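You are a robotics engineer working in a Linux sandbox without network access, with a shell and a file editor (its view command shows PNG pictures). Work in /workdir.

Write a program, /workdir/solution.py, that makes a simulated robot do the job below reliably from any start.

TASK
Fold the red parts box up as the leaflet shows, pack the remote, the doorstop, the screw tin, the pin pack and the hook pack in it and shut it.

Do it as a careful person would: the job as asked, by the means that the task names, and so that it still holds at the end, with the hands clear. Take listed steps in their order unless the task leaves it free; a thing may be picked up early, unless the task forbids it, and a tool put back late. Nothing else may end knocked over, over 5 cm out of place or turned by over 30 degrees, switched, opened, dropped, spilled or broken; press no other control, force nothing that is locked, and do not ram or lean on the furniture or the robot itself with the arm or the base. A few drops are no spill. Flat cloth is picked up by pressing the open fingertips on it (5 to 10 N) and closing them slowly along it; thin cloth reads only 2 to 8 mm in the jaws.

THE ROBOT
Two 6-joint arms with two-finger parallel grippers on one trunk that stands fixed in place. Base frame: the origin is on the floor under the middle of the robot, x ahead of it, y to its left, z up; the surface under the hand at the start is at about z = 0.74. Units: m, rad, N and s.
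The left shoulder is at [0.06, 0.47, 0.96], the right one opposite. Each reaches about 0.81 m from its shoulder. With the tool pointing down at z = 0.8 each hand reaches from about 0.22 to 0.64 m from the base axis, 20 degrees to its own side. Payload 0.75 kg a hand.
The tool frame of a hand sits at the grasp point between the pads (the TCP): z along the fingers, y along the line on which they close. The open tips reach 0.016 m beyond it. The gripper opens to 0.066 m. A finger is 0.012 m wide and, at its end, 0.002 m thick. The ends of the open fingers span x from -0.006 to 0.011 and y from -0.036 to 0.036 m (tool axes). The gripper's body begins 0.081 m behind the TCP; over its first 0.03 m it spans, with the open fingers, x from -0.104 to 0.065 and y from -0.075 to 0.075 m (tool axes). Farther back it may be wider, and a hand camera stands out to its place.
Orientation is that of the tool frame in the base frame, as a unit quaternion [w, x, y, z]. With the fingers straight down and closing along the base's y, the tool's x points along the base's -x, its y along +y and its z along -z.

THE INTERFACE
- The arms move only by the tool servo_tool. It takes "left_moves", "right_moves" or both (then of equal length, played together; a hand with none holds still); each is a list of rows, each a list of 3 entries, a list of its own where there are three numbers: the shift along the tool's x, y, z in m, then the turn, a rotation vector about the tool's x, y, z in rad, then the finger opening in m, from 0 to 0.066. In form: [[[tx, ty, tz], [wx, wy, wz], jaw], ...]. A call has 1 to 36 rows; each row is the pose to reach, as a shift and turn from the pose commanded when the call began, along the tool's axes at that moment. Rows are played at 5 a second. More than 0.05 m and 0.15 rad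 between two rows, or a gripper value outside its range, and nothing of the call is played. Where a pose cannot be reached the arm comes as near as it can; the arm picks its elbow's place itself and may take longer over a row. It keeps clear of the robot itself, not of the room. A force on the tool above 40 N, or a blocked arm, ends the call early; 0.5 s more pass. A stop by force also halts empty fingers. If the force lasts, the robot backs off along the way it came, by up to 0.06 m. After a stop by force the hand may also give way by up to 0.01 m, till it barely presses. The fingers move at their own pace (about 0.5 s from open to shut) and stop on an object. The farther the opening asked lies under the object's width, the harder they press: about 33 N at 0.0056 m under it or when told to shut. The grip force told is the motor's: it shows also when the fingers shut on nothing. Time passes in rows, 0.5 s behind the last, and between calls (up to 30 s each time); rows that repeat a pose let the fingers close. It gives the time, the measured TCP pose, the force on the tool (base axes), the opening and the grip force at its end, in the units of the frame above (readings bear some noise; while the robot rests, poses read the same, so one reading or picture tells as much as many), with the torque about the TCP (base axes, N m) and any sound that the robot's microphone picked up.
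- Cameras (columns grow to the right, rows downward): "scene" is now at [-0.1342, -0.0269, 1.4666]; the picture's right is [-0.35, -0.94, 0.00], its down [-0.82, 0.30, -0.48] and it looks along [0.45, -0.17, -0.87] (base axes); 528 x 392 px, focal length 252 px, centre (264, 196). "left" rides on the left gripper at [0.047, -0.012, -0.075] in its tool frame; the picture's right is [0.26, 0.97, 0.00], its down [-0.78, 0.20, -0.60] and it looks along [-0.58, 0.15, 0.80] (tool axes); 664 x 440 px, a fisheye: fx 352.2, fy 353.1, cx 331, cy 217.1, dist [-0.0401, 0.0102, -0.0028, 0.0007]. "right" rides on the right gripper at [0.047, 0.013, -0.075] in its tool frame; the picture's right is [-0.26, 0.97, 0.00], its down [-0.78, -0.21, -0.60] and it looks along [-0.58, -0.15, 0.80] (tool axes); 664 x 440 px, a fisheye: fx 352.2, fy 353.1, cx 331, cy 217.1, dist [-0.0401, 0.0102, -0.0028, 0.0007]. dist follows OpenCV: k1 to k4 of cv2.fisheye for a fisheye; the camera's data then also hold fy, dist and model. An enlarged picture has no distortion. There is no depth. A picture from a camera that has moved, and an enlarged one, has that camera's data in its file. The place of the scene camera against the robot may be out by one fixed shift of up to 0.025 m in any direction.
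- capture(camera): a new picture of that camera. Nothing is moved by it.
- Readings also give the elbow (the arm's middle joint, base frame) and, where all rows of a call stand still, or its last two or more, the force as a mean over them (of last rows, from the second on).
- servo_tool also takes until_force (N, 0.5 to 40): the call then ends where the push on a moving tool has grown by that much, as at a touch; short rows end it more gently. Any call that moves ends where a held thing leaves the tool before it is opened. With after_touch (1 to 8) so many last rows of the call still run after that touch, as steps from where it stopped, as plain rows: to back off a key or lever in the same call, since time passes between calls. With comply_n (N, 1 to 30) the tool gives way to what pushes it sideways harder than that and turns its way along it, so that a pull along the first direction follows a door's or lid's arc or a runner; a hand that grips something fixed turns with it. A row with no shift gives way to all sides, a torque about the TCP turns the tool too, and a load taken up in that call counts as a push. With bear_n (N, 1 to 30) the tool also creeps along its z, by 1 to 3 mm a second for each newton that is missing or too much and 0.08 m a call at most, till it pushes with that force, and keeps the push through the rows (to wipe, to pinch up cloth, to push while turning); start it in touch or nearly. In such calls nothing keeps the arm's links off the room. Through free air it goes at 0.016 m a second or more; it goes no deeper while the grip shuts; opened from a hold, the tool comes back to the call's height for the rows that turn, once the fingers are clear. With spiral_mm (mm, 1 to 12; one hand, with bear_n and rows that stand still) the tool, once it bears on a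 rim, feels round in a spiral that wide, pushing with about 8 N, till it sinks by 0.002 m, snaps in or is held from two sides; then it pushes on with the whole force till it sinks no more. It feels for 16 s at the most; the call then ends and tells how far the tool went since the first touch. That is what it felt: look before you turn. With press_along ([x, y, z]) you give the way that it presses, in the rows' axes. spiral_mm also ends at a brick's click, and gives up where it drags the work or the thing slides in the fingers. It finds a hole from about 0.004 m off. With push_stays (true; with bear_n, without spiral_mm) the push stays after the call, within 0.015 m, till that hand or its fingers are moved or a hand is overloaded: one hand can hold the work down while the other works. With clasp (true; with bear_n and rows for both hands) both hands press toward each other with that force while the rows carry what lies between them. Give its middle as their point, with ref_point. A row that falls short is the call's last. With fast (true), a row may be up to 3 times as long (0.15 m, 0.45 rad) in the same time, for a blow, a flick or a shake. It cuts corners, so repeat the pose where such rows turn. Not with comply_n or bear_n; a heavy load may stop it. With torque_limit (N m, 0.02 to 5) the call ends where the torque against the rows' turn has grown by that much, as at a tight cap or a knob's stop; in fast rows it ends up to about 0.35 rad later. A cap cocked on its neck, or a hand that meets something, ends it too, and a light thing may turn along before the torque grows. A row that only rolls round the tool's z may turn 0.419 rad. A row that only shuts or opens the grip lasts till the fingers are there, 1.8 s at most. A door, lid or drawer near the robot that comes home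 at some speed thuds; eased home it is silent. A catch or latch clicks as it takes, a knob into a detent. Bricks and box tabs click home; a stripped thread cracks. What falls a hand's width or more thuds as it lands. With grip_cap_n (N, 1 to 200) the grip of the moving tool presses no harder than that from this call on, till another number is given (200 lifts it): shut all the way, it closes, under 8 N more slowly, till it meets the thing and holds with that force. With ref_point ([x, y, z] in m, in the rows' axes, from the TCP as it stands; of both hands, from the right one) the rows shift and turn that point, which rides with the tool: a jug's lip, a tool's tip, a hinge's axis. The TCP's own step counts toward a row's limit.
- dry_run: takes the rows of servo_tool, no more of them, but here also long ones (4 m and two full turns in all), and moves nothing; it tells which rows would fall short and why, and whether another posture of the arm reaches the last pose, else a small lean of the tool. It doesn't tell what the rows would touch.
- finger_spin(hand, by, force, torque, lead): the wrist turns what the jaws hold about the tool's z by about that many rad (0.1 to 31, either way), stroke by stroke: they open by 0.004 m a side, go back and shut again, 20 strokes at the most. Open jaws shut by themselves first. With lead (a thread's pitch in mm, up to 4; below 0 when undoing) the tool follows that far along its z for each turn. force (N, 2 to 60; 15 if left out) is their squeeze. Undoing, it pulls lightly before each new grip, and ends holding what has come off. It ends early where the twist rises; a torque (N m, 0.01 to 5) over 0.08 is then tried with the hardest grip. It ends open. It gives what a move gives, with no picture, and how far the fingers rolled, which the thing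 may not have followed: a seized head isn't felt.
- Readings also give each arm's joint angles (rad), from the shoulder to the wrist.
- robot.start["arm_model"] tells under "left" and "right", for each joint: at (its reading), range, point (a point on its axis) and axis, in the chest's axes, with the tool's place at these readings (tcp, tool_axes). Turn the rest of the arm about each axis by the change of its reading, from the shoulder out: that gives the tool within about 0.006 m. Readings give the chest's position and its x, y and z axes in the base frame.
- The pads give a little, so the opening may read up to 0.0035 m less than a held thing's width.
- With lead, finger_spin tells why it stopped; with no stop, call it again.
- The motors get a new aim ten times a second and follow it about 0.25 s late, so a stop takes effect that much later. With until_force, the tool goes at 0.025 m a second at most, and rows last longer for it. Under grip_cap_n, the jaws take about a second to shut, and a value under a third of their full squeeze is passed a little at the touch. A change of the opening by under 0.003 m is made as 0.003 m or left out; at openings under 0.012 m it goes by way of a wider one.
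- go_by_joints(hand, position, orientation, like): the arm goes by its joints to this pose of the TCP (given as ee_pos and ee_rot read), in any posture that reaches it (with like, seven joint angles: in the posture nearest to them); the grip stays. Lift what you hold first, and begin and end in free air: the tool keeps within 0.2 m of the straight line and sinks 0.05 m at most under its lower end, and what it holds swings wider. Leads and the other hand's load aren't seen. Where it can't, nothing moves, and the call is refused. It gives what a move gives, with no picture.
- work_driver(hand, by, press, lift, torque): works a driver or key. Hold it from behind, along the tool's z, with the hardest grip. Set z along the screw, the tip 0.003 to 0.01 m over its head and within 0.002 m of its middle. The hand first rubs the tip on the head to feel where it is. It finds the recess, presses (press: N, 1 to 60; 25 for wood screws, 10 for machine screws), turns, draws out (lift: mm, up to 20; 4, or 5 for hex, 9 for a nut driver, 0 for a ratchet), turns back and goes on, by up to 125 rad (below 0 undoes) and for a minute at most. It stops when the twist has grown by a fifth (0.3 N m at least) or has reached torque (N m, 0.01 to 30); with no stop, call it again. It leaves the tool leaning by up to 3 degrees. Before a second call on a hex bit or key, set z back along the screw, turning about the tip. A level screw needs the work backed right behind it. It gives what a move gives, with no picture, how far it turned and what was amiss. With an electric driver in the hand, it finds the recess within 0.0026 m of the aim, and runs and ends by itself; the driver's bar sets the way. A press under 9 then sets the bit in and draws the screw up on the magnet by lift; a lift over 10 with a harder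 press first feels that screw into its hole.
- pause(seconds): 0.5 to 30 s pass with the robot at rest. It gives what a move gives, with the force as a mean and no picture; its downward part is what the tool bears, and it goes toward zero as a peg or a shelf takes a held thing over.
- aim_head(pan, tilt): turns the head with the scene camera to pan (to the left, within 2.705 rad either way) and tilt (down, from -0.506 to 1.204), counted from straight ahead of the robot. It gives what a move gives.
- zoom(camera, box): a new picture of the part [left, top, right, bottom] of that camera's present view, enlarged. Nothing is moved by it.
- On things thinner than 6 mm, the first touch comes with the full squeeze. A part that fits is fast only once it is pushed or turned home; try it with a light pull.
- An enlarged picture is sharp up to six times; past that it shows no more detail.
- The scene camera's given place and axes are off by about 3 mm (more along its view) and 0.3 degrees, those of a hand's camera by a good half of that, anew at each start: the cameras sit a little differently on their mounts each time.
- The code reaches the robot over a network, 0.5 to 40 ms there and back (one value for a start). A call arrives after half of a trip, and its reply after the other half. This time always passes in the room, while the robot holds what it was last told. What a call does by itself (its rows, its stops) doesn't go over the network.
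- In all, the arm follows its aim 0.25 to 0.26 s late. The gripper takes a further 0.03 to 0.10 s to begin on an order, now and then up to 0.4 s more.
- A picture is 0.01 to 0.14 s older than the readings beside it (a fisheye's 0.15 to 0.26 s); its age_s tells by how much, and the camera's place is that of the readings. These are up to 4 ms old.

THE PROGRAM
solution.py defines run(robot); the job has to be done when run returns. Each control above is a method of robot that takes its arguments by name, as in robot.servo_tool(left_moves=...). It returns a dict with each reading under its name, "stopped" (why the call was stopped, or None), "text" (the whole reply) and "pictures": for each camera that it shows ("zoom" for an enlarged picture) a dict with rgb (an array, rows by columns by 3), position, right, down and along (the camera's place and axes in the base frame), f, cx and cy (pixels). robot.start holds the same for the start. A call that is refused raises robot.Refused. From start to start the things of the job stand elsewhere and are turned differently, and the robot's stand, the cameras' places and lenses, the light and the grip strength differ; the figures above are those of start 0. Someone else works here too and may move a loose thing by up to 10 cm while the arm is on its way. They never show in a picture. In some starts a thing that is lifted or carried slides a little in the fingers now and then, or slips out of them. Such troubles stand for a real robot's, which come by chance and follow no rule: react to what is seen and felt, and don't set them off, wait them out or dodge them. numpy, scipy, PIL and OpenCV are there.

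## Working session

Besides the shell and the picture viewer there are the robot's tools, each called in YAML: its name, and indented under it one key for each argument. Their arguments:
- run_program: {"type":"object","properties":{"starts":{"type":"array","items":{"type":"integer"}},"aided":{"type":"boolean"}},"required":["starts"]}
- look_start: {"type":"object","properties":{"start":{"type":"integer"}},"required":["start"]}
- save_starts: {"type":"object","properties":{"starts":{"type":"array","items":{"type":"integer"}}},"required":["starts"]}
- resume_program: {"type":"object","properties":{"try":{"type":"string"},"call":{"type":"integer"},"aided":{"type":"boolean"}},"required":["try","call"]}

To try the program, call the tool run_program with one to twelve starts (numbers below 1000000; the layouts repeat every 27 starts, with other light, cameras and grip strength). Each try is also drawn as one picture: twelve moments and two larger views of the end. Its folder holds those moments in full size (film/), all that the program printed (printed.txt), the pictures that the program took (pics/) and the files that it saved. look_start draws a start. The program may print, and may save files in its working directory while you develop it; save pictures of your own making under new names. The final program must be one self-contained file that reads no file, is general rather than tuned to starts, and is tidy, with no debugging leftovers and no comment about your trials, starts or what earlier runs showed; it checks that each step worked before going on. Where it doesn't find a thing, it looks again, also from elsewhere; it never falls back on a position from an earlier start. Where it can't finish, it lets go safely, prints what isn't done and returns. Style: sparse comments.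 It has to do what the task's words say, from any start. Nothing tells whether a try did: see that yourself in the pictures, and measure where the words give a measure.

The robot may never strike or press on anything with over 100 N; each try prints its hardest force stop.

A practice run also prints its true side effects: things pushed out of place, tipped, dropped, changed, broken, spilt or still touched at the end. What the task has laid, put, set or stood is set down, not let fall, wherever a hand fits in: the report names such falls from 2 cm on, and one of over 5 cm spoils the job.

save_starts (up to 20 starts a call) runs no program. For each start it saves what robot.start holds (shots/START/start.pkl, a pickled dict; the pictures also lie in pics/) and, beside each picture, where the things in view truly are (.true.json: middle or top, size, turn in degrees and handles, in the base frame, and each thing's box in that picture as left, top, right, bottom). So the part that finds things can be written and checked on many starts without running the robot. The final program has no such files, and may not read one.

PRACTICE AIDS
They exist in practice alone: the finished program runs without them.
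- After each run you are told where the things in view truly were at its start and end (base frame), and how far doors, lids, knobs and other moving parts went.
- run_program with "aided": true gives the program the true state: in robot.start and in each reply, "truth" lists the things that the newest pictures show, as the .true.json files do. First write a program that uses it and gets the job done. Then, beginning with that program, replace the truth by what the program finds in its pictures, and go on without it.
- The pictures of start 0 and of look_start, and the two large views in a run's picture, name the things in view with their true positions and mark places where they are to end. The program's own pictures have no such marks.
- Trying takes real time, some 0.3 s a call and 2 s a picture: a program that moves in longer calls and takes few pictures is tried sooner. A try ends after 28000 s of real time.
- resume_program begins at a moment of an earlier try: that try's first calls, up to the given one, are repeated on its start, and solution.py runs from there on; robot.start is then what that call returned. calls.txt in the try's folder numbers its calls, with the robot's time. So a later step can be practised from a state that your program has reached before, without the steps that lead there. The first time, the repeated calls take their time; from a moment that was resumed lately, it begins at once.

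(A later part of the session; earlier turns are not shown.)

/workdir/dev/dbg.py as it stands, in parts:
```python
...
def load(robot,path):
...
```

```bash
cd /workdir; cat src/50_fold.py; cat dev/dbg.py; cat dev/e16.py; cat go.sh last.sh
```

```text
WIDE = OPEN + GAP
HOVER = 0.12
PRESS, FIRM = 21, 26
# Angle to which a crease is folded, and where it then comes to rest.
FOLDED, RESTS = [12, 30, 60, 75, 135, 150, 180], [0, 10, 25, 35, 76, 87, 110]
LENGTH = {'near': WALL, 'far': WALL, 'inner': INNER_END - INNER, 'near wing': WING_END - WING, 'far wing': WING_END - WING,
          'flap': FLAP_END - FLAP}


class Section:
    """A panel's cross-section in its crease's frame, as its fold's angle changes."""

    def __init__(self, box, name):
        rim = [(RIM - FRONT, 0), (INNER - RIM, box.angle['top']), (0.003, box.angle['top'] + box.angle['inner'])]
        self.links = rim if name == 'front' else [(LENGTH[name], 0)]

    def least_lean(self, angle, inset):
        """The lean at which the inner finger clears the inner wall, which rides on the front wall."""
        if len(self.links) == 1:
            return 0
        a = angle + self.links[-1][1]
        y, z = self(angle)[1] + (INNER_END - INNER) * np.array([cosd(a), sind(a)])
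        return np.degrees(np.arctan2(0.006 - y - inset, z)) - 5

    def __call__(self, angle):
        """Its outer face, and the corner that a finger's pad takes hold of."""
        p, outer = np.zeros(2), []
        for length, more in self.links:
            a = angle + more
            way, off = np.array([cosd(a), sind(a)]), CARD / 2 * np.array([sind(a), -cosd(a)])
            outer += [p + off + way * t for t in np.linspace(0, length, int(length / 0.0005))]
            p = p + way * length
        return np.array(outer), outer[-1] if len(self.links) > 1 else p - off


def tip_height(lean):
    return CARD / 2 + 0.002 * max(sind(lean), 0)


def in_hand(points, inset, lean):
    """Across and up the fingers, from the tip that stands on the parent panel."""
    p = points - [-inset, tip_height(lean)]
    return p @ [cosd(lean), sind(lean)], p @ [-sind(lean), cosd(lean)]


def gap_for(section, angle, inset, lean):
    outer, end = section(angle)
    across, up = in_hand(np.r_[outer, [end]], inset, lean)
    return np.max((across - up * PAD_SLOPE)[up > min(0, up.max() - 1e-4)])


def rolling_way(section, rest, inset, tilt, most=36):
    """(angle, lean, gap) while the panel's edge sticks to the outer finger and the hand rolls."""
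    angles = np.arange(rest, 110, 0.5)
    ends = np.array([section(a)[1] for a in angles])
    bite = in_hand(ends[0], inset, tilt)[1]
    way = [(angles[abs(in_hand(ends, inset, lean)[1] - bite).argmin()], lean) for lean in np.linspace(tilt, most, 14)]
    return [(angle, lean, gap_for(section, angle, inset, lean)) for angle, lean in way]


def sliding_way(section, rest, inset, target, most=40):
    """(angle, lean, gap) while the closing outer finger pushes the panel over."""
    radius, lean, way = min(0.8 * inset, 0.03), 0, []
    for angle in np.linspace(rest, target, int(abs(target - rest) / 5) + 2):
        if way and angle > 55:
            lean = min(np.degrees(np.arctan2(radius * sind(angle), inset + radius * cosd(angle))), lean + 4.5, most)
        lean = max(lean, section.least_lean(angle, inset)) if way else 0
        across, up = in_hand(section(angle)[1], inset, lean)
        if way and across + up * PAD_SLOPE < 0.002:
            break
        way.append((angle, lean, gap_for(section, angle, inset, lean)))
    return way


def stand(C, inset, lean, gap, rise, flip):
    """The hand with one fingertip at inset inside the crease C."""
    R = turn(EX, lean) @ axes(-EZ, flip * EY)
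    return C @ pose([0, -inset, tip_height(lean) + rise] - R @ [0.003, -flip * gap / 2, TIP], R)


def tips_at(p, R):
    return pose(p - R @ [0.003, 0, TIP], R)


def lifted(M, height):
    return pose([0, 0, height]) @ M


def pushing(M, point, force):
    return np.r_[force, np.cross(point - M[:3, 3], force)]


def easiest(arm, options):
    """Of (choice, way of poses) pairs, the choice that the arm follows best, with its first joints."""
    ease, q, choice = max(((*arm.posture(way)[::-1], choice) for choice, way in options), key=lambda o: o[0])
    if ease < 0:
        raise Failed('a place is out of reach')
    return choice, q


def withdraw(rig, arm, jaw=OPEN):
    """Open where the hand stands and leave along the fingers."""
    here = arm.goal
    rig.move(arm, [(here, jaw)] * 3, grip_cap_n=200)
    out = here @ pose([0, 0, -0.06])
    rig.move(arm, [out, lifted(out, max(TABLE + HOVER + TIP - out[2, 3], 0))], step=0.02)


def pry(rig, arm, box, name, target, hold=0, tilt=-2.5, along=0):
    """One fingertip stands inside the crease while the other finger takes the panel's edge up and over."""
    section, rest, press = Section(box, name), box.angle[name], PRESS
    reach, height = section(rest)[0].max(0)
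    slack, clear = (0.001, 0.055) if name == 'front' else (0.0055, 0.008)
    inset = min(WIDE - slack - reach, 0.05)
    C, tilt = box.crease(name) @ pose([along, 0, 0]), tilt if rest < 4 else -1
    flip, q = easiest(arm, [(flip, [stand(C, inset, 0, WIDE, HOVER, flip), stand(C, inset, -5, WIDE, 0, flip),
                                    stand(C, inset, 40, 0.04, 0, flip)]) for flip in (1, -1)])

    def pressing(lean, gap, under=0., force=None):
        M = stand(C, inset, lean, min(gap, WIDE), 0, flip)
        return M, gap - GAP - under, pushing(M, apply(C, [0, -inset, 0]), -(force or press) * EZ - 2 * C[:3, 1])

    def roll(way, under, force=None, **options):
        rig.move(arm, [pressing(lean, gap, under, force) for _, lean, gap in way], step=0.008, **options)

    outside = inset - (0.0055 - slack) * 1.5
    rig.travel(arm, stand(C, outside, 0, WIDE, HOVER, flip), q)
    rig.move(arm, [(stand(C, outside, tilt, WIDE, rise, flip), OPEN) for rise in (height + clear, 0.008)], step=0.02,
             grip_cap_n=200)
    rig.settle(arm)
    try:
        rig.move(arm, [stand(C, inset, tilt, WIDE, 0.004, flip), pressing(tilt, WIDE, 0, 18)], step=0.004)
        S(rig, arm, C, 'touch', flip)
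        for _ in range(6):
            if rest > (33 if name == "front" else 45):
                break
            gap, press = gap_for(section, rest, inset, tilt), PRESS
            rig.move(arm, [pressing(tilt, gap, gap - gap_for(section, 55, inset, tilt))] * 5, grip_cap_n=12)
            S(rig, arm, C, f'pinch {tilt:.1f} {rest:.0f} {gap - GAP:.4f}', flip)
            if arm.width + GAP < gap_for(section, 42, inset, tilt) and rest > 15:
                rest = 50
                break
            press += np.clip(FIRM - arm.force[2], 0, 14) * (rest < 10)
            if rest < 4:
                more = np.clip(arm.width + GAP - gap, 0.001 - inset, 0.006)
                C, inset = C @ pose([0, more, 0]), inset + more
            way = rolling_way(section, rest, inset, tilt)
            roll(way[:1] * 2 + way, 0.008)
            S(rig, arm, C, 'want %.0f/%.0f/%.4f' % (*way[-1][:2], way[-1][2] - GAP), flip)
            slipped = arm.squeeze < 2
            roll([(0, lean, gap + 0.005) for _, lean, gap in way[:1:-3]] + [(0, -1, WIDE)], 0, 15, twist=0.12)
            if slipped and rest < 12:
                raise Stopped('the edge slipped')
            rest, tilt = min(np.interp(way[-1][0], FOLDED, RESTS), 30), -1
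        else:
            raise Stopped('the edge sticks')
        way = sliding_way(section, rest, inset, target)
        roll(way + way[-1:], 0.001, PRESS, grip_cap_n=12)
        if hold:
            rig.read(rig.robot.pause(seconds=hold))
        S(rig, arm, C, 'want %.0f/%.0f/%.4f' % (*way[-1][:2], way[-1][2] - GAP), flip)
        back = [(0, lean, gap + 0.005) for angle, lean, gap in way[::-2] if angle > way[-1][0] / 2]
        roll(back + [(0, 5, back[-1][2] + 0.005)], 0, 15, twist=0.12, grip_cap_n=200)
        rig.move(arm, [stand(C, inset, 0, arm.jaw + GAP, rise, flip) for rise in (0.004, HOVER)], step=0.025)
    except Stopped:
        withdraw(rig, arm)
    S(rig, arm, C, 'left', flip)


def wall_grip(box, name, along, flip, bite=0.025):
    """The hand on a standing wall, from above."""
    C, angle = box.crease(name), box.angle[name]
    up = C[:3, :3] @ [0, cosd(angle), sind(angle)]
    return tips_at(apply(C, [along, 0, 0]) + up * (WALL - bite), axes(-up, flip * C[:3, 1]))


def shift_box(rig, arm, box, name, B):
    """Slide the box to B by a standing wall."""
    ways = [[lifted(M, HOVER), M, B @ inv(box.B) @ M] for M in (wall_grip(box, name, 0, flip) for flip in (1, -1))]
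    (above, start, end), q = easiest(arm, [(way, way) for way in ways])
    rig.travel(arm, above, q)
    rig.move(arm, [(start @ pose([0, 0, -0.04]), 0.03), start], grip_cap_n=200)
    rig.move(arm, [(start, 0)] * 5, grip_cap_n=18)
    rig.move(arm, [lifted(start, 0.002), lifted(end, 0.002), end], step=0.008, twist=0.04)
    withdraw(rig, arm, 0.03)
    box.B = B


def ear_grip(box, name, angle, flip, bite=0.02, radius=0.038):
    """The hand on an ear from above, holding its wall about upright."""
    wall, held = PANELS[name][0], Box(box.B)
    held.angle[wall] = np.interp(angle, [0, 60], [92, 83])
    C, up = held.crease(name), held.frames()[wall][:3, :3] @ PANELS[wall][2]
    way, normal = C[:3, :3] @ [0, cosd(angle), sind(angle)], C[:3, :3] @ [0, -sind(angle), cosd(angle)]
    return tips_at(C[:3, 3] + up * (0.0247 - bite) + way * radius, axes(-up, flip * normal))


def fold_ear(rig, arm, box, name, target):
    """Take a standing ear from above and turn it about its crease."""
    rest = box.angle[name]
    angles = np.linspace(rest, target, int((target - rest) / 6) + 2)
    ways = [[ear_grip(box, name, a, flip) for a in angles] for flip in (1, -1)]
    way, q = easiest(arm, [(way, [lifted(way[0], HOVER)] + way[::5] + way[-1:]) for way in ways])
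    rig.travel(arm, lifted(way[0], HOVER), q)
    rig.move(arm, [(way[0] @ pose([0, 0, -0.035]), 0.05), way[0]], grip_cap_n=200)
    rig.move(arm, [(way[0], 0)] * 5, grip_cap_n=15)
    print('   grip', arm.width, arm.force, tstr(rig.reply))
    back = [M for M, a in zip(way, angles) if a > np.interp(target, FOLDED, RESTS)][::-1]
    rig.move(arm, [(M, 0, np.r_[-3 * EZ, 0, 0, 0]) for M in way + way[-1:] * 20 + back], twist=0.12)
    withdraw(rig, arm, 0.025)


def straddle(C, y, z, gap, flip, lean=0):
    """The hand across the crease C, its inner fingertip at (y, z) in the crease's frame."""
    return stand(C, -y, lean, gap, z - tip_height(lean), flip)


import pickle, json, os
np.set_printoptions(precision=4, suppress=True, linewidth=200)
def show(rig,arm,tag='',B=None):
    M=arm.where();G=arm.goal;p=apply(M,EZ*TIP);g=apply(G,EZ*TIP)
    if B is not None: p=apply(inv(B),p);g=apply(inv(B),g)
    s=[k+': '+str(v) for k,v in rig.reply.items() if 'sound' in k or 'heard' in k]
    print(f"{tag:8s} t={rig.clock:.0f} {arm.name[0]} tip",np.round(p*1000,1),'off',np.round((p-g)*1000,1),'rot',np.round(np.degrees(logrot(M[:3,:3]@G[:3,:3].T)),1),'F',arm.force,'w',arm.width,arm.squeeze,*s)
def truth(r,B=None):
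    o=[]
    for t in r.get('truth',[]):
        if t['name']=='red parts box': o.append(f"box {t['centre']} yaw {t['yaw']} tilt {t['tilt']}")
        elif 'now' in t and 'red parts' in t['name']: o.append(f"{t['name'][14:]}={t['now']:.0f}") if abs(t['now'])>.4 else 0
    print('   TRUTH','; '.join(o))
class Counting:
    def __init__(s,robot,n=0): s._r=robot;s.n=n;s.start=robot.start;s.Refused=robot.Refused
    def __getattr__(s,k):
        if k.startswith('_'): raise AttributeError(k)
        f=getattr(s._r,k)
        def g(**kw):
            s.n+=1;r=f(**kw)
            if k in('servo_tool','go_by_joints'):
                h=kw.get('hand') or ('left' if 'left_moves' in kw else 'right');w,x,y,z=r[h+'_ee_rot'];Rm=Rotation.from_quat([x,y,z,w]).as_matrix()
                open('trace.txt','a').write(f"{s.n} t={r['clock']:.0f} {k[:5]} {h[0]} n={len(kw.get(h+'_moves',[]))} p={np.round(np.array(r[h+'_ee_pos'])*1000)} z={np.round(Rm[:,2],2)} w={r[h+'_grip_width']} {r[h+'_finger_force']} F={r[h+'_ft_force']} | {tstr(r)}\n")
            if r.get('stopped'): print('STOP',s.n,k,r['stopped'])
            for l in r.get('text','').split('\n'):
                if k in('servo_tool','go_by_joints','pause') and not l.startswith(('clock','left_','right_','chest','head pan','right joints allow','left joints allow','stops so far','stopped in')): print('NOTE',s.n,l,[x for x in r if not x.startswith(('clock','left','right','chest','head','text','truth','pictures','stopped'))])
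            return r
        return g
def _enc(o):
    if isinstance(o,Arm): return ('ARM',dict(o.__dict__))
    return o
def save(rig,name,**extra):
    d={k:v for k,v in rig.__dict__.items() if k not in('robot','left','right','arms','wide','last')}
    w=dict(rig.wide.__dict__);w.pop('arm',None)
    pickle.dump((rig.robot.n,d,[dict(a.__dict__) for a in rig.arms],w,rig.robot.start,extra),open(f'ck_{name}.pkl','wb'))
    print('CHECKPOINT',name,'call',rig.robot.n)
def load(robot,path):
    n,d,arms,w,start,extra=pickle.load(open(path,'rb'))
    robot=Counting(robot,n);robot.start=start
    rig=Rig.__new__(Rig);rig.__dict__.update(d);rig.robot=robot;rig.arms=[]
    for a in arms:
        A=Arm.__new__(Arm);A.push=NO_PUSH;A.__dict__.update(a);rig.arms.append(A)
    rig.left,rig.right=rig.arms
    rig.wide=View.__new__(View);rig.wide.__dict__.update(w)
    return rig,extra
def look(rig,B,c=(0,0,0),r=0.13):
    z=rig.zoom(apply(B,np.array(c)+np.array([[r,r,0],[-r,-r,0],[r,-r,0],[-r,r,0]])));truth(rig.last);return z
def setup(robot):
    robot=Counting(robot);rig=Rig(robot);L,R=rig.arms
    rig.travel(L,pose([0.22,0.42,1.08],DOWN),L.q)
    rig.travel(R,pose([0.3,-0.62,1.08],DOWN),R.q)
    v=rig.aim_head(np.array([0.42,-0.15,TABLE]))
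    B,sc=search_blank(v)
    z=rig.zoom(apply(B,EDGE),10);truth(rig.last)
    S=[]
    for x,y,h,spin,tx,ty in [(-.08,-.08,.24,0,0,0),(-.02,-.16,.18,80,0,15),(0,0.0,.17,170,0,0),(0,-.03,.18,100,-25,0),(-.03,-.25,.16,30,10,25),(-.06,0,.16,10,25,10),(0,.02,.16,-80,20,0),(0,-.1,.15,-60,0,-25),(-.05,-.1,.18,0,-25,0)]:
        M=pose(apply(B,[x,y,h]),turn(EX,tx)@turn(EY,ty)@turn(EZ,spin)@DOWN)
        q0=R.q.copy();q0[3]=0;q0[5]=q0[0]-np.radians(spin)
        try: rig.travel(R,M,q0)
        except Failed as e: print(e);continue
        R.note_lag()
        rig.move(R,[R.goal]);view=rig.hand_view(R)
        f=fit_camera(view,B)
        if f: S.append((view,*f))
    B,res=calibrate(rig,S,B);print('B',B[:2,3],np.degrees(yaw_of(B)),len(S),np.round(res.std(0),1),np.round(R.error*1000))
    f=fit_camera(z,B);M=B@f[0];rig.scene_shift=M@inv(z.given);print('scene shift',(M-z.given)[:3,3],np.degrees(logrot(rig.scene_shift[:3,:3])))
    return rig,B
def tipat(p,R,y=0): return pose(np.asarray(p)-R@[0.0025,y,TIP],R)
def peek(rig,arm,side=-1,half=60):
    """zoom of the hand camera on a fingertip"""
    v=rig.hand_view(arm) if not hasattr(arm,'tipuv') else None
    if v is not None: arm.mount0=v.mount;arm.tipuv=(v.f,v.c,v.k)
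    V=View.__new__(View);V.f,V.c,V.k=arm.tipuv;V.M=arm.mount0
    uv=V.project(np.array([.0025,side*(arm.width/2+.0015),TIP]))
    r=rig.robot.zoom(camera=arm.name,box=[int(uv[0]-half*1.5),int(uv[1]-half),int(uv[0]+half*1.5),int(uv[1]+half)]);truth(r)
TN={'right side':'near','left side':'far','front wall':'front','wall top':'top','inner wall':'inner','back wall':'back','lid':'lid','lid flap':'flap','right lid wing':'near wing','left lid wing':'far wing'}
for a,b in(('right','near'),('left','far')):
    for e_ in('front','back'): TN[f'{a} {e_} ear']=f'{b} {e_} ear'
def angs(r): return {TN[t['name'][14:]]:t['now'] for t in r.get('truth',[]) if 'now' in t and t['name'][14:] in TN}
QUIET=[]
def tstr(r):
    b=[f"{t['centre']} {t['yaw']-180 if t['yaw']>0 else t['yaw']+180:.0f}/{t['tilt']}" for t in r.get('truth',[]) if t['name']=='red parts box']
    return ' '.join(b)+' '+' '.join(f"{''.join(w[0] for w in k.split()) if ' ' in k else k}={v:.0f}" for k,v in sorted(angs(r).items()) if abs(v)>.5 and k not in QUIET)
def S(rig,arm,C,tag,flip=1):
    p=apply(inv(C)@arm.where(),[.0025,-flip*(arm.width+GAP)/2,TIP]);d=np.degrees(logrot(arm.where()[:3,:3]@arm.goal[:3,:3].T))@C[:3,:3]
    print(f"{tag:22s} anchor",np.round(p*1000,1),'rot',np.round(d,1),'Fz',arm.force[2],'w',arm.width,arm.squeeze,'|',tstr(rig.reply))
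def true_box(rig,box):
    look_at=apply(box.B,[[.16,.2,0],[-.16,-.37,0],[.16,-.37,0],[-.16,.2,0]])
    rig.zoom(look_at);r=rig.last;box.angle.update(angs(r))
    P=[];Q=[]
    for t in r['truth']:
        n=TN.get(t['name'][14:])
        if t['name']=='red parts box': P.append([0,0]);Q.append(t['centre'][:2]);yaw=np.radians(t['yaw']-180)
        elif n in('near','far','front','back'): P.append(PANELS[n][1][:2]);Q.append(t['pivot'][:2])
    P,Q=np.array(P),np.array(Q)
    if len(P)>2:
        a,b=P-P.mean(0),Q-Q.mean(0);yaw=np.arctan2((a[:,0]*b[:,1]-a[:,1]*b[:,0]).sum(),(a*b).sum())
    c=Q.mean(0)-rotvec([0,0,yaw])[:2,:2]@P.mean(0)
    T=flat_pose(*c,yaw)
    if not hasattr(rig,'true_off'): rig.true_off=box.B@inv(T)
    box.B=rig.true_off@T;return box
def run(robot):
    rig,e=load(robot,'/workdir/runs/037_start4/ck_front.pkl');L,R=rig.arms;box=Box(e['B']);arm=R
    QUIET.extend(['near back ear','far back ear'])
    true_box(rig,box)
    pry(rig,arm,box,'front',85,5)
    true_box(rig,box);print(tstr(rig.last))
    save(rig,'front',B=box.B)
    C=box.crease('front')
    flip,q=easiest(arm,[(f,[straddle(C,0,.13,.055,f),straddle(C,-.01,.02,.01,f)]) for f in(1,-1)])
    p=apply(inv(C)@box.frames()['inner'],[0,INNER+.040,0])[1:];print('land',p)
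    rig.travel(arm,straddle(C,p[0],.13,.055,flip),q)
    def go(y,z,gap,tag='',**o):
        rig.move(arm,[(straddle(C,y,z,gap,flip),gap-GAP)],step=.005,**o);S(rig,arm,C,f'{y:.3f} {z:.3f} {gap:.3f}',flip)
    go(p[0],p[1]+.005,.055,grip_cap_n=200)
    for y,z,g in((-.012,.064,.055),(-.022,.057,.055),(-.03,.048,.05),(-.033,.04,.044),(-.030,.032,.036),(-.022,.025,.027),(-.014,.02,.018)):
        go(y,z,g)
        if z in(.057,.04,.02): look(rig,box.B,(0,.09,.03),.09)
    rig.move(arm,[(straddle(C,-.009,.02,.011,flip),0)]*6);S(rig,arm,C,'pinch',flip);look(rig,box.B,(0,.09,.03),.09)
    save(rig,'pinch',B=box.B,flip=flip)
#!/bin/bash
cd /workdir; cat src/*.py dev/dbg.py dev/$1.py > solution.py; python3 -m py_compile solution.py
#!/bin/bash
# last.sh cols n : print log of last run and montage of its last n pictures
cd /workdir; d=$(ls -td runs/* | head -1); echo $d; [ -n "$3" ] && tail -n $3 $d/printed.txt
python3 mont.py $1 $(ls $d/pics/*.png | sort -V | tail -n $2)
```

```bash
cd /workdir; cat runs/039_start4/printed.txt | cut -c1-260; ls runs/039_start4 runs/039_start4/pics; cat mont.py; ls pics
```

```text
touch                  anchor [ -1.  -19.4   1.5] rot [ 0.1  0.1 -0.2] Fz 25.0 w 0.0658 0.3 | [0.393, -0.249, 0.741] 1/0 far=78 ffe=86 front=36 inner=90 near=77 nfe=85 top=1
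want 85/32/0.0445      anchor [ -1.  -19.1   1.9] rot [-0.5 -0.4  0.2] Fz 13.5 w 0.0434 0.1 | [0.393, -0.249, 0.741] 1/0 far=77 ffe=89 front=88 inner=88 near=77 nfe=93 top=1
left                   anchor [  0.5 -15.9 122.9] rot [ 0.2 -0.2 -0.3] Fz -6.6 w 0.0644 0.3 | [0.393, -0.251, 0.742] 1/0 far=77 ffe=86 front=49 inner=87 near=77 nfe=85 top=1
[0.393, -0.251, 0.742] 1/0 far=77 ffe=86 front=49 inner=87 near=77 nfe=85 top=1
CHECKPOINT front call 258
land [0.0109 0.0736]
0.011 0.079 0.055      anchor [-0.5 10.8 78.8] rot [-0.2 -0.1  0.2] Fz 3.6 w 0.0524 0.0 | [0.393, -0.251, 0.742] 1/0 far=77 ffe=86 front=49 inner=87 near=77 nfe=85 top=1
-0.012 0.064 0.055     anchor [ -1.1 -10.3  64.7] rot [ 0.2 -0.2  0.3] Fz -1.6 w 0.0524 0.2 | [0.393, -0.256, 0.741] 1/0 far=77 ffe=86 front=54 inner=105 near=77 nfe=86 top=2
-0.022 0.057 0.055     anchor [ -1.  -17.4  63.6] rot [ 0.7 -0.6  0.4] Fz 2.7 w 0.0524 0.1 | [0.393, -0.256, 0.741] 1/0 far=78 ffe=95 front=60 inner=105 near=77 nfe=96 top=2
   TRUTH box [0.393, -0.256, 0.741] yaw -179.0 tilt 0; inner wall=105; wall top=2; front wall=60; right front ear=96; left front ear=95; right side=77; left side=78; left back ear=85; right back ear=78
-0.030 0.048 0.050     anchor [ -0.8 -23.1  61.7] rot [ 1.  -0.9  0.2] Fz 13.6 w 0.0496 1.5 | [0.393, -0.256, 0.741] 1/0 far=79 ffe=103 front=66 inner=105 near=78 nfe=104 top=2
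-0.033 0.040 0.044     anchor [  1.  -26.3  54.6] rot [ 1.1 -1.3 -0.1] Fz 20.3 w 0.0423 2.0 | [0.395, -0.254, 0.742] 1/0 far=89 ffe=110 front=69 inner=112 near=89 nfe=111 top=3
   TRUTH box [0.395, -0.254, 0.742] yaw -179.0 tilt 0; inner wall=112; wall top=3; front wall=68; right front ear=110; left front ear=109; right side=89; left side=89; left back ear=85; right back ear=78
-0.030 0.032 0.036     anchor [  1.5 -21.   52.9] rot [ 1.7 -1.6  0.3] Fz 34.0 w 0.0375 10.0 | [0.395, -0.257, 0.741] 1/0 far=91 ffe=105 front=65 inner=116 near=91 nfe=107 top=3
STOP 268 servo_tool stopped in row 2 (right hand): the force on the tool passed its limit at 40 N (the readings are from after the stop); the commanded pose is now the measured one
Traceback (most recent call last):
  File "solution.py", line 934, in run
    go(y,z,g)
    ~~^^^^^^^
  File "solution.py", line 931, in go
    rig.move(arm,[(straddle(C,y,z,gap,flip),gap-GAP)],step=.005,**o);S(rig,arm,C,f'{y:.3f} {z:.3f} {gap:.3f}',flip)
    ~~~~~~~~^^^^^^^^^^^^^^^^^^^^^^^^^^^^^^^^^^^^^^^^^^^^^^^^^^^^^^^^
  File "solution.py", line 387, in move
    raise Stopped(why)
<run_path>.Stopped: stopped in row 2 (right hand): the force on the tool passed its limit at 40 N (the readings are from after the stop); the commanded pose is now the measured one
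runs/039_start4:
calls.txt
ck_front.pkl
film
film.png
pics
printed.txt
solution.py
trace.txt

runs/039_start4/pics:
300_zoom.json
300_zoom.png
301_zoom.json
301_zoom.png
312_zoom.json
312_zoom.png
318_zoom.json
318_zoom.png
321_zoom.json
321_zoom.png
import sys
from PIL import Image, ImageDraw
import os
cols=int(sys.argv[1]); files=sys.argv[2:]
ims=[Image.open(f).convert('RGB') for f in files]
w=max(i.width for i in ims);h=max(i.height for i in ims)
rows=(len(ims)+cols-1)//cols
M=Image.new('RGB',(w*cols,h*rows))
for k,(i,f) in enumerate(zip(ims,files)):
    ImageDraw.Draw(i).text((3,3),os.path.basename(f),fill=(255,255,0))
    M.paste(i,((k%cols)*w,(k//cols)*h))
if M.width>1800:
    M=M.resize((1800,int(M.height*1800/M.width)),Image.LANCZOS)
M.save('/tmp/m.png')
```

View /workdir/start0/pics/000_scene.png

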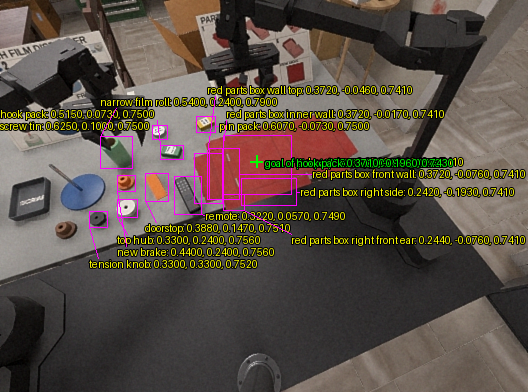

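```bash
cd /workdir; python3 mont.py 2 runs/039_start4/pics/301_zoom.png runs/039_start4/pics/312_zoom.png runs/039_start4/pics/318_zoom.png runs/039_start4/pics/321_zoom.png; python3 - <<'E'
import pickle,json
d=pickle.load(open('/workdir/shots/4/start.pkl','rb'))
print(d.keys())
import glob
t=json.load(open(glob.glob('/workdir/shots/4/pics/*scene.true.json')[0]))
print(json.dumps(t)[:5000])
E
```

```text
dict_keys(['stopped', 'text', 'clock', 'left_ee_pos', 'left_ee_rot', 'left_ft_force', 'left_wrist_torque', 'left_grip_width', 'left_finger_force', 'left_joint angles', 'left_elbow', 'right_ee_pos', 'right_ee_rot', 'right_ft_force', 'right_wrist_torque', 'right_grip_width', 'right_finger_force', 'right_joint angles', 'right_elbow', 'chest position', 'chest axes', 'head pan, tilt', 'pictures', 'arm_model'])
{"time_s": 0.0, "things": [{"name": "red parts box", "centre": [0.404, -0.175, 0.741], "size": [0.203, 0.183, 0.003], "yaw": 174.0, "tilt": 0, "foot_top_z": [0.74, 0.743], "box": [257, 132, 318, 184]}, {"name": "remote", "centre": [0.368, 0.081, 0.749], "size": [0.04, 0.14, 0.019], "yaw": 91.0, "tilt": 0, "foot_top_z": [0.74, 0.759], "box": [203, 156, 220, 195]}, {"name": "red parts box inside", "top": [0.404, -0.177, 0.743], "size": [0.176, 0.146], "yaw": 174.0}, {"name": "doorstop", "centre": [0.33, 0.168, 0.751], "size": [0.09, 0.036, 0.022], "yaw": -145.0, "tilt": 0, "foot_top_z": [0.74, 0.762], "box": [172, 178, 198, 202]}, {"name": "screw tin", "centre": [0.478, 0.163, 0.75], "size": [0.05, 0.05, 0.021], "yaw": -118.0, "tilt": 0, "foot_top_z": [0.74, 0.761], "box": [176, 144, 192, 159]}, {"name": "pin pack", "centre": [0.584, 0.048, 0.75], "size": [0.04, 0.06, 0.02], "yaw": 72.0, "tilt": 0, "foot_top_z": [0.74, 0.76], "box": [208, 116, 223, 133]}, {"name": "hook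 pack", "centre": [0.697, 0.181, 0.75], "size": [0.042, 0.066, 0.021], "yaw": 92.0, "tilt": 0, "foot_top_z": [0.74, 0.761], "box": [172, 102, 184, 116]}, {"name": "red parts box right side", "centre": [0.277, -0.162, 0.741], "moves": "turns", "axis": [0.1, 0.99, 0.0], "pivot": [0.303, -0.165, 0.741], "now": 0.0, "shut_open": [90.0, 0.0], "box": [262, 180, 320, 198]}, {"name": "red parts box right front ear", "centre": [0.289, -0.045, 0.741], "handles": [[0.295, -0.023, 0.741]], "moves": "turns", "axis": [0.99, -0.1, 0.0], "pivot": [0.285, -0.074, 0.741], "now": -0.0, "shut_open": [90.0, 0.0], "box": [244, 184, 263, 198]}, {"name": "red parts box front wall", "centre": [0.416, -0.057, 0.741], "moves": "turns", "axis": [0.99, -0.1, 0.0], "pivot": [0.414, -0.084, 0.741], "now": -0.0, "shut_open": [90.0, 0.0], "box": [242, 135, 261, 185]}, {"name": "red parts box right back ear", "centre": [0.265, -0.279, 0.741], "handles": [[0.267, -0.302, 0.741]], "moves": "turns", "axis": [-0.99, 0.1, 0.0], "pivot": [0.268, -0.25, 0.741], "now": 0.0, "shut_open": [90.0, 0.0], "box": [317, 179, 338, 194]}, {"name": "red parts box back wall", "centre": [0.393, -0.293, 0.741], "moves": "turns", "axis": [-0.99, 0.1, 0.0], "pivot": [0.395, -0.266, 0.741], "now": -0.0, "shut_open": [90.0, 0.0], "box": [308, 131, 334, 180]}, {"name": "red parts box wall top", "centre": [0.419, -0.027, 0.741], "moves": "turns", "axis": [0.99, -0.1, 0.0], "pivot": [0.419, -0.031, 0.741], "now": -0.0, "shut_open": [90.0, 0.0], "box": [241, 136, 244, 184]}, {"name": "red parts box inner wall", "centre": [0.422, 0.002, 0.741], "handles": [[0.424, 0.02, 0.741]], "moves": "turns", "axis": [0.99, -0.1, 0.0], "pivot": [0.42, -0.024, 0.741], "now": -0.0, "shut_open": [90.0, 0.0], "box": [225, 136, 242, 184]}, {"name": "red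 parts box left side", "centre": [0.532, -0.188, 0.741], "moves": "turns", "axis": [-0.1, -0.99, 0.0], "pivot": [0.505, -0.185, 0.741], "now": 0.0, "shut_open": [90.0, 0.0], "box": [257, 121, 307, 135]}, {"name": "red parts box left front ear", "centre": [0.544, -0.071, 0.741], "handles": [[0.535, -0.047, 0.741]], "moves": "turns", "axis": [0.99, -0.1, 0.0], "pivot": [0.541, -0.1, 0.741], "now": -0.0, "shut_open": [90.0, 0.0], "box": [241, 124, 258, 136]}]}
```

View /tmp/m.png

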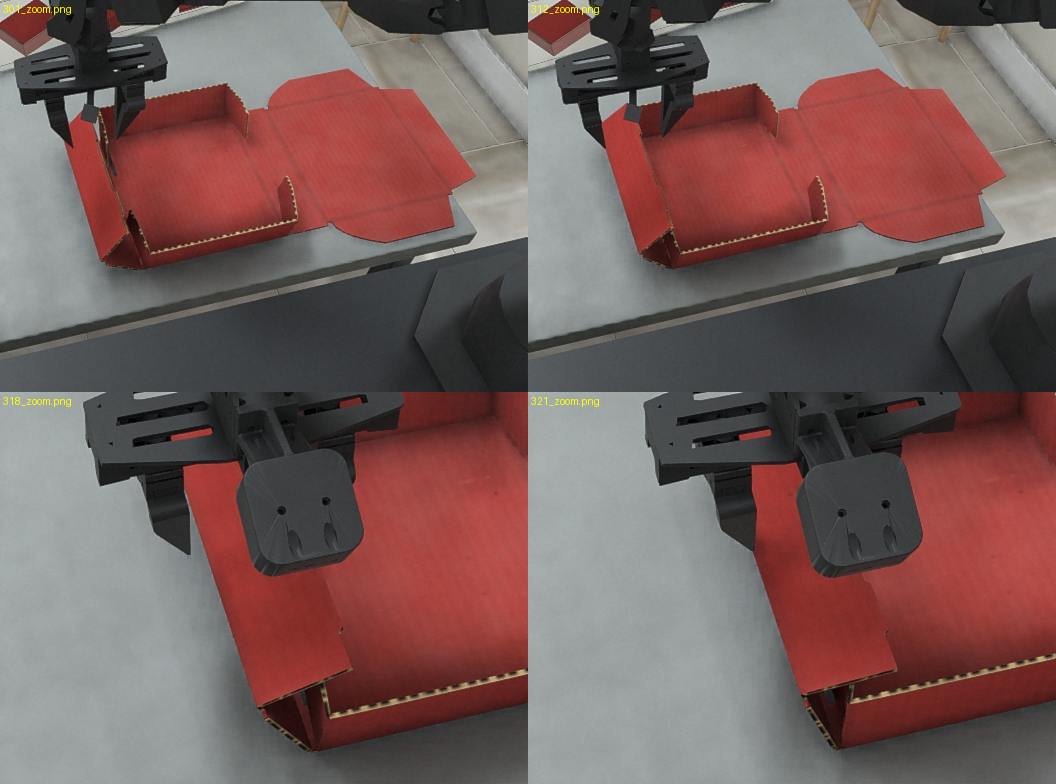

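```bash
cd /workdir; for r in 024 025 026 027 028 029 030 035 037; do echo "== $r"; grep -E "want|left " runs/${r}_start4/printed.txt | cut -c1-210 | head -14; done
```

```text
== 024
== 025
== 026
want 36/28/0.0563      anchor [-0.1 -7.   1.5] rot [-0.  -0.   0.6] Fz 30.2 w 0.0596 9.4 | [0.404, -0.175, 0.741] -6/0 near=36
want 59/49/0.0525      anchor [0.6 2.5 2.4] rot [0.1 0.7 1.5] Fz 32.7 w 0.0496 9.7 | [0.404, -0.175, 0.741] -6/0 near=50
STOP 48 servo_tool stopped in row 1 (right hand): the held thing left the tool; the commanded pose is now the measured one
left                   anchor [  2.9  -9.5 129.5] rot [-1.2 -1.  -0. ] Fz -5.2 w 0.0658 0.0 | [0.417, -0.174, 0.742] -7/0 near=19
want 55/26/0.0522      anchor [-2.9 -8.9  1.4] rot [-0.4  0.7  0.3] Fz 30.6 w 0.0549 8.1 | [0.417, -0.174, 0.741] -7/0 near=53
want 82/50/0.0460      anchor [-1.9 -6.   2.4] rot [0. 0. 0.] Fz 0.3 w 0.0462 6.8 | [0.425, -0.175, 0.741] -8/0 near=66
left                   anchor [  2.  -11.7 129.9] rot [-1.8 -0.6 -0.2] Fz -5.8 w 0.0633 0.0 | [0.427, -0.175, 0.741] -8/0 near=26
want 61/24/0.0502      anchor [ -1.2 -11.8   1.3] rot [-0.4 -0.1  0.1] Fz 22.7 w 0.0414 0.0 | [0.427, -0.175, 0.741] -8/0 near=76
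want 96/41/0.0344      anchor [-1.5 -8.7  1.5] rot [-0.4  0.6  0.5] Fz 29.5 w 0.0311 0.0 | [0.428, -0.176, 0.741] -8/0 near=98
want 130/50/0.0098     anchor [-1.1 -9.3  1.3] rot [-0.2 -0.3  1.1] Fz 30.2 w 0.0064 0.0 | [0.43, -0.174, 0.741] -7/0 near=134 nbe=-1 nfe=-1
want 146/50/0.0035     anchor [ -1.2 -10.4   1.3] rot [-0.3 -0.5  1.1] Fz 32.0 w 0.005 7.4 | [0.431, -0.175, 0.741] -7/0 near=139 nbe=-9 nfe=-9
left                   anchor [  1.6 -14.3 123.1] rot [-0.2 -0.3 -0.1] Fz -6.2 w 0.0661 0.0 | [0.435, -0.174, 0.742] -8/0 near=75 nbe=-1 nfe=-1
want 111/33/0.0461     anchor [ -3.5 -46.    1.2] rot [-0.1  0.3  0.4] Fz 29.2 w 0.0445 0.0 | [0.435, -0.175, 0.741] -8/0 near=117 nbe=-1 nfe=-1
want 146/38/0.0239     anchor [ -3.  -45.    1.9] rot [0.1 0.3 0.9] Fz 25.1 w 0.026 7.7 | [0.435, -0.174, 0.741] -8/0 near=146 nbe=-24 nfe=-24
== 027
want 45/36/0.0552      anchor [-4.5 -8.   1.7] rot [0.2 0.8 0.3] Fz 34.4 w 0.0585 7.0 | [0.404, -0.175, 0.741] -6/0 near=45
want 61/36/0.0506      anchor [-3.7 -6.7  1.9] rot [0.4 0.9 0.2] Fz 33.7 w 0.0529 7.6 | [0.404, -0.175, 0.741] -6/0 near=62
want 70/36/0.0462      anchor [-3.7 -6.3  1.8] rot [-0.2  0.4 -0.2] Fz 24.3 w 0.0353 0.2 | [0.404, -0.174, 0.741] -6/0 near=89
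left                   anchor [ -3.4 -53.6 105.1] rot [-1.  -0.8 -0.2] Fz -7.0 w 0.0661 0.1 | [0.41, -0.173, 0.742] -6/0 near=42
want 115/40/0.0240     anchor [ -2.2 -19.5   2. ] rot [ 0.   0.5 -0. ] Fz 28.5 w 0.0199 0.1 | [0.41, -0.173, 0.741] -6/0 near=122
left                   anchor [  1.4 -20.4 121.8] rot [ 0.1 -0.2 -0.1] Fz -6.2 w 0.0566 0.0 | [0.413, -0.173, 0.742] -6/0 near=64
want 135/40/0.0236     anchor [ -1.6 -31.9   1.9] rot [0.3 1.1 0.2] Fz 30.5 w 0.0196 0.1 | [0.424, -0.177, 0.741] -8/0 near=124 nfe=-1 nbe=-1
left                   anchor [  0.5 -36.6 122.2] rot [-0.1  0.1 -0.1] Fz -6.7 w 0.0647 0.1 | [0.43, -0.177, 0.742] -8/0 near=69 nfe=-1 nbe=-1
STOP 80 servo_tool stopped in row 19 (right hand): the held thing left the tool; the commanded pose is now the measured one
left                   anchor [ -2.2 -94.  107.5] rot [-1.2 -0.4 -0.1] Fz -6.7 w 0.0655 0.0 | [0.451, -0.174, 0.742] -9/0 near=76
== 028
want 44/36/0.0553      anchor [-0.4 -7.5  1.9] rot [-0.4  0.4  0.8] Fz 29.3 w 0.0585 6.2 | [0.404, -0.175, 0.741] -6/0 near=45
want 61/36/0.0507      anchor [ 0.  -6.3  1.7] rot [-0.2  0.6  0.8] Fz 29.0 w 0.0524 7.3 | [0.404, -0.175, 0.741] -6/0 near=61
want 115/40/0.0136     anchor [-0.2 -4.5  2.2] rot [-0.5  0.8  0.2] Fz 25.4 w 0.0095 0.1 | [0.404, -0.175, 0.741] -6/0 near=120
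left                   anchor [  2.2  -7.8 122. ] rot [-0.2  0.1 -0. ] Fz -5.9 w 0.0434 0.0 | [0.406, -0.174, 0.742] -6/0 near=62
STOP 59 servo_tool stopped in row 24 (right hand): the held thing left the tool; the commanded pose is now the measured one
want 135/40/0.0222     anchor [ -1.5 -33.    2.4] rot [-0.2  0.8  0.8] Fz 19.2 w 0.0218 2.1 | [0.407, -0.174, 0.741] -6/0 near=139 nfe=-8 nbe=-8
left                   anchor [  2.2 -38.3 130.2] rot [-1.5 -1.1 -0.3] Fz -6.7 w 0.0638 0.1 | [0.418, -0.172, 0.742] -6/0 near=80 nfe=-1 nbe=-1
want 45/36/0.0552      anchor [-0.1 -7.   1.5] rot [-0.7  0.4 -0.6] Fz 7.6 w 0.0434 0.0 | [0.405, -0.227, 0.741] 1/0 near=79
want 61/36/0.0506      anchor [-0.2 -8.9  1.6] rot [-0.9 -0.  -0.4] Fz 9.8 w 0.0398 0.0 | [0.404, -0.228, 0.741] 1/0 near=79
want 81/36/0.0389      anchor [-0.2 -9.1  1.6] rot [-0.8 -0.2  0. ] Fz 9.2 w 0.0283 0.1 | [0.403, -0.228, 0.741] 1/0 far=1 near=79 nfe=-1
want 115/40/0.0136     anchor [  0.4 -10.7   1. ] rot [-0.3  0.  -0.1] Fz 22.4 w 0.0137 0.2 | [0.399, -0.229, 0.742] 2/0 near=79 nfe=-1
left                   anchor [ -1.5  -7.6 121.6] rot [-0.2  0.   0.3] Fz -5.7 w 0.0442 0.0 | [0.4, -0.229, 0.742] 2/0 near=79
want 45/36/0.0552      anchor [ 0.3 -7.   1.5] rot [-0.6 -0.1 -0.4] Fz 8.4 w 0.0442 0.0 | [0.399, -0.229, 0.741] 2/0 far=2 near=79
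want 61/36/0.0506      anchor [ 0.3 -8.4  1.4] rot [-0.9  0.  -0.5] Fz 12.3 w 0.0398 0.0 | [0.398, -0.23, 0.741] 2/0 far=5 near=79
== 029
want 45/36/0.0551      anchor [ 0.8 -4.6  2.1] rot [0.2 0.2 0.9] Fz 26.2 w 0.0543 6.7 | [0.404, -0.175, 0.741] -6/0 near=42
want 61/36/0.0506      anchor [ 1.1 -3.4  2.1] rot [0.3 0.2 1. ] Fz 26.1 w 0.0501 7.3 | [0.404, -0.175, 0.741] -6/0 near=56
want 70/36/0.0462      anchor [ 1.  -3.5  2.1] rot [0.1 0.1 0.9] Fz 26.2 w 0.0462 7.0 | [0.404, -0.175, 0.741] -6/0 near=64
want 115/40/0.0135     anchor [ 1.  -4.1  1.9] rot [-0.1  0.4  0.4] Fz 26.0 w 0.0101 0.0 | [0.405, -0.175, 0.741] -6/0 near=116
left                   anchor [  1.3  -8.3 122.3] rot [0.1 0.2 0.1] Fz -5.1 w 0.0437 0.0 | [0.407, -0.176, 0.742] -6/0 near=60
want 135/40/0.0215     anchor [ -0.3 -28.1   2. ] rot [0.3 0.8 0.9] Fz 25.1 w 0.019 0.0 | [0.406, -0.176, 0.741] -5/0 near=136 nfe=-4 nbe=-4
left                   anchor [  1.9 -34.  123.9] rot [-0.1  0.  -0. ] Fz -6.9 w 0.0633 0.1 | [0.411, -0.176, 0.742] -6/0 near=78 nfe=-1 nbe=-1
want 45/36/0.0556      anchor [ 0.5 -8.7  1.6] rot [-0.7  0.2 -0.6] Fz 7.7 w 0.0454 0.0 | [0.396, -0.267, 0.741] 1/0 near=77
left                   anchor [ -0.5 -47.7 100.9] rot [-0.2 -0.2 -0. ] Fz -7.5 w 0.0661 0.1 | [0.393, -0.268, 0.742] 2/0 near=77 nfe=-1
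want 44/36/0.0544      anchor [ 1.8 -6.9  1.6] rot [-0.8  0.1 -0.6] Fz 6.5 w 0.0445 0.0 | [0.391, -0.269, 0.741] 1/0 near=77
left                   anchor [ -0.9 -45.5 103.5] rot [ 0.1 -0.2 -0.3] Fz -5.9 w 0.0655 0.1 | [0.387, -0.27, 0.742] 2/0 near=77 nfe=-1
want 44/36/0.0540      anchor [ 0.4 -5.2  1.5] rot [-0.8 -0.1 -0.5] Fz 8.7 w 0.0431 0.0 | [0.383, -0.271, 0.741] 1/0 near=77
left                   anchor [  0.6 -44.3 101.8] rot [-0.3 -0.3 -0.3] Fz -5.5 w 0.0655 0.1 | [0.379, -0.272, 0.742] 2/0 near=77 nfe=-1
want 45/36/0.0556      anchor [ 1.6 -8.   1.6] rot [-1.2  0.4 -0.6] Fz 6.1 w 0.0451 0.0 | [0.378, -0.273, 0.741] 2/0 near=77
== 030
   TRUTH box [0.399, -0.267, 0.741] yaw -179.0 tilt 0; left side=4; right side=78
   TRUTH box [0.399, -0.267, 0.741] yaw -179.0 tilt 0; left side=6; right side=78
== 035
want 44/36/0.0542      anchor [ 0.8 -7.2  1.1] rot [-1.   0.2 -0.6] Fz 15.3 w 0.0451 0.1 | [0.396, -0.268, 0.741] 1/0 near=77
left                   anchor [ -0.1  -7.1 117. ] rot [-0.4 -0.1  0.2] Fz -5.9 w 0.0661 0.0 | [0.394, -0.268, 0.742] 1/0 near=77
want 45/36/0.0555      anchor [ 0.8 -9.8  1.2] rot [-0.9  0.5 -0.8] Fz 17.7 w 0.0462 0.1 | [0.392, -0.268, 0.741] 1/0 far=2 near=77
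left                   anchor [ -1.6  -8.5 117.7] rot [-0.1  0.1  0.2] Fz -6.1 w 0.0661 0.1 | [0.391, -0.268, 0.742] 1/0 far=2 near=77
want 47/36/0.0559      anchor [  1.3 -11.7   1.3] rot [-0.5  0.2 -0.5] Fz 16.5 w 0.0563 7.1 | [0.388, -0.268, 0.741] 0/0 far=44 near=77
want 62/36/0.0504      anchor [  1.3 -12.3   1.6] rot [-0.7 -0.1 -0.1] Fz 13.7 w 0.0493 6.1 | [0.384, -0.269, 0.741] 0/0 far=58 near=77
want 115/40/0.0140     anchor [  0.9 -13.3   0.9] rot [-0.7  0.3 -0.2] Fz 30.7 w 0.0106 0.1 | [0.382, -0.27, 0.741] 0/0 far=114 near=77 nfe=-1
left                   anchor [  0.4  -9.8 120.3] rot [-0.4 -0.1 -0. ] Fz -5.6 w 0.0442 0.1 | [0.382, -0.27, 0.742] 0/0 far=60 near=77
STOP 120 servo_tool stopped in row 19 (right hand): the held thing left the tool; the commanded pose is now the measured one
want 135/40/0.0221     anchor [  0.6 -33.9   1.3] rot [-0.2  0.3 -0.3] Fz 15.8 w 0.021 1.0 | [0.381, -0.27, 0.741] 0/0 far=136 ffe=-2 fbe=-2 near=77 nfe=-1
left                   anchor [ -2.  -34.3 125.7] rot [ 0.6  0.7 -0.4] Fz -6.4 w 0.0644 0.1 | [0.378, -0.27, 0.742] 0/0 far=78 ffe=-1 fbe=-1 near=77 nfe=-1
== 037
want 42/36/0.0613      anchor [-2.1 -6.   2.3] rot [-0.6 -0.   0.4] Fz 15.9 w 0.058 8.0 | [0.394, -0.245, 0.741] 1/0 far=78 ffe=86 front=37 inner=97 near=77 nfe=85 top=3
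want 56/36/0.0562      anchor [-1.6 -8.1  2.2] rot [-0.4  0.7 -0.4] Fz 18.6 w 0.0552 12.1 | [0.394, -0.246, 0.741] 1/0 far=78 ffe=86 front=50 inner=90 near=77 nfe=85 top=2
want 64/36/0.0520      anchor [ 1.3 -9.3  2.1] rot [-0.7  0.  -0.2] Fz 17.8 w 0.0473 7.3 | [0.394, -0.247, 0.742] 1/0 far=78 ffe=86 front=66 inner=90 near=77 nfe=85 top=1
want 75/22/0.0350      anchor [  2.4 -10.7   1.5] rot [-0.5  0.1  0.1] Fz 11.5 w 0.0325 0.2 | [0.393, -0.248, 0.741] 1/0 far=78 ffe=86 front=75 inner=90 near=77 nfe=85 top=1
left                   anchor [  0.5  -5.6 121. ] rot [-0.4  0.3 -0.2] Fz -6.8 w 0.0484 0.0 | [0.393, -0.249, 0.742] 1/0 far=78 ffe=86 front=36 inner=90 near=77 nfe=85 top=1
```

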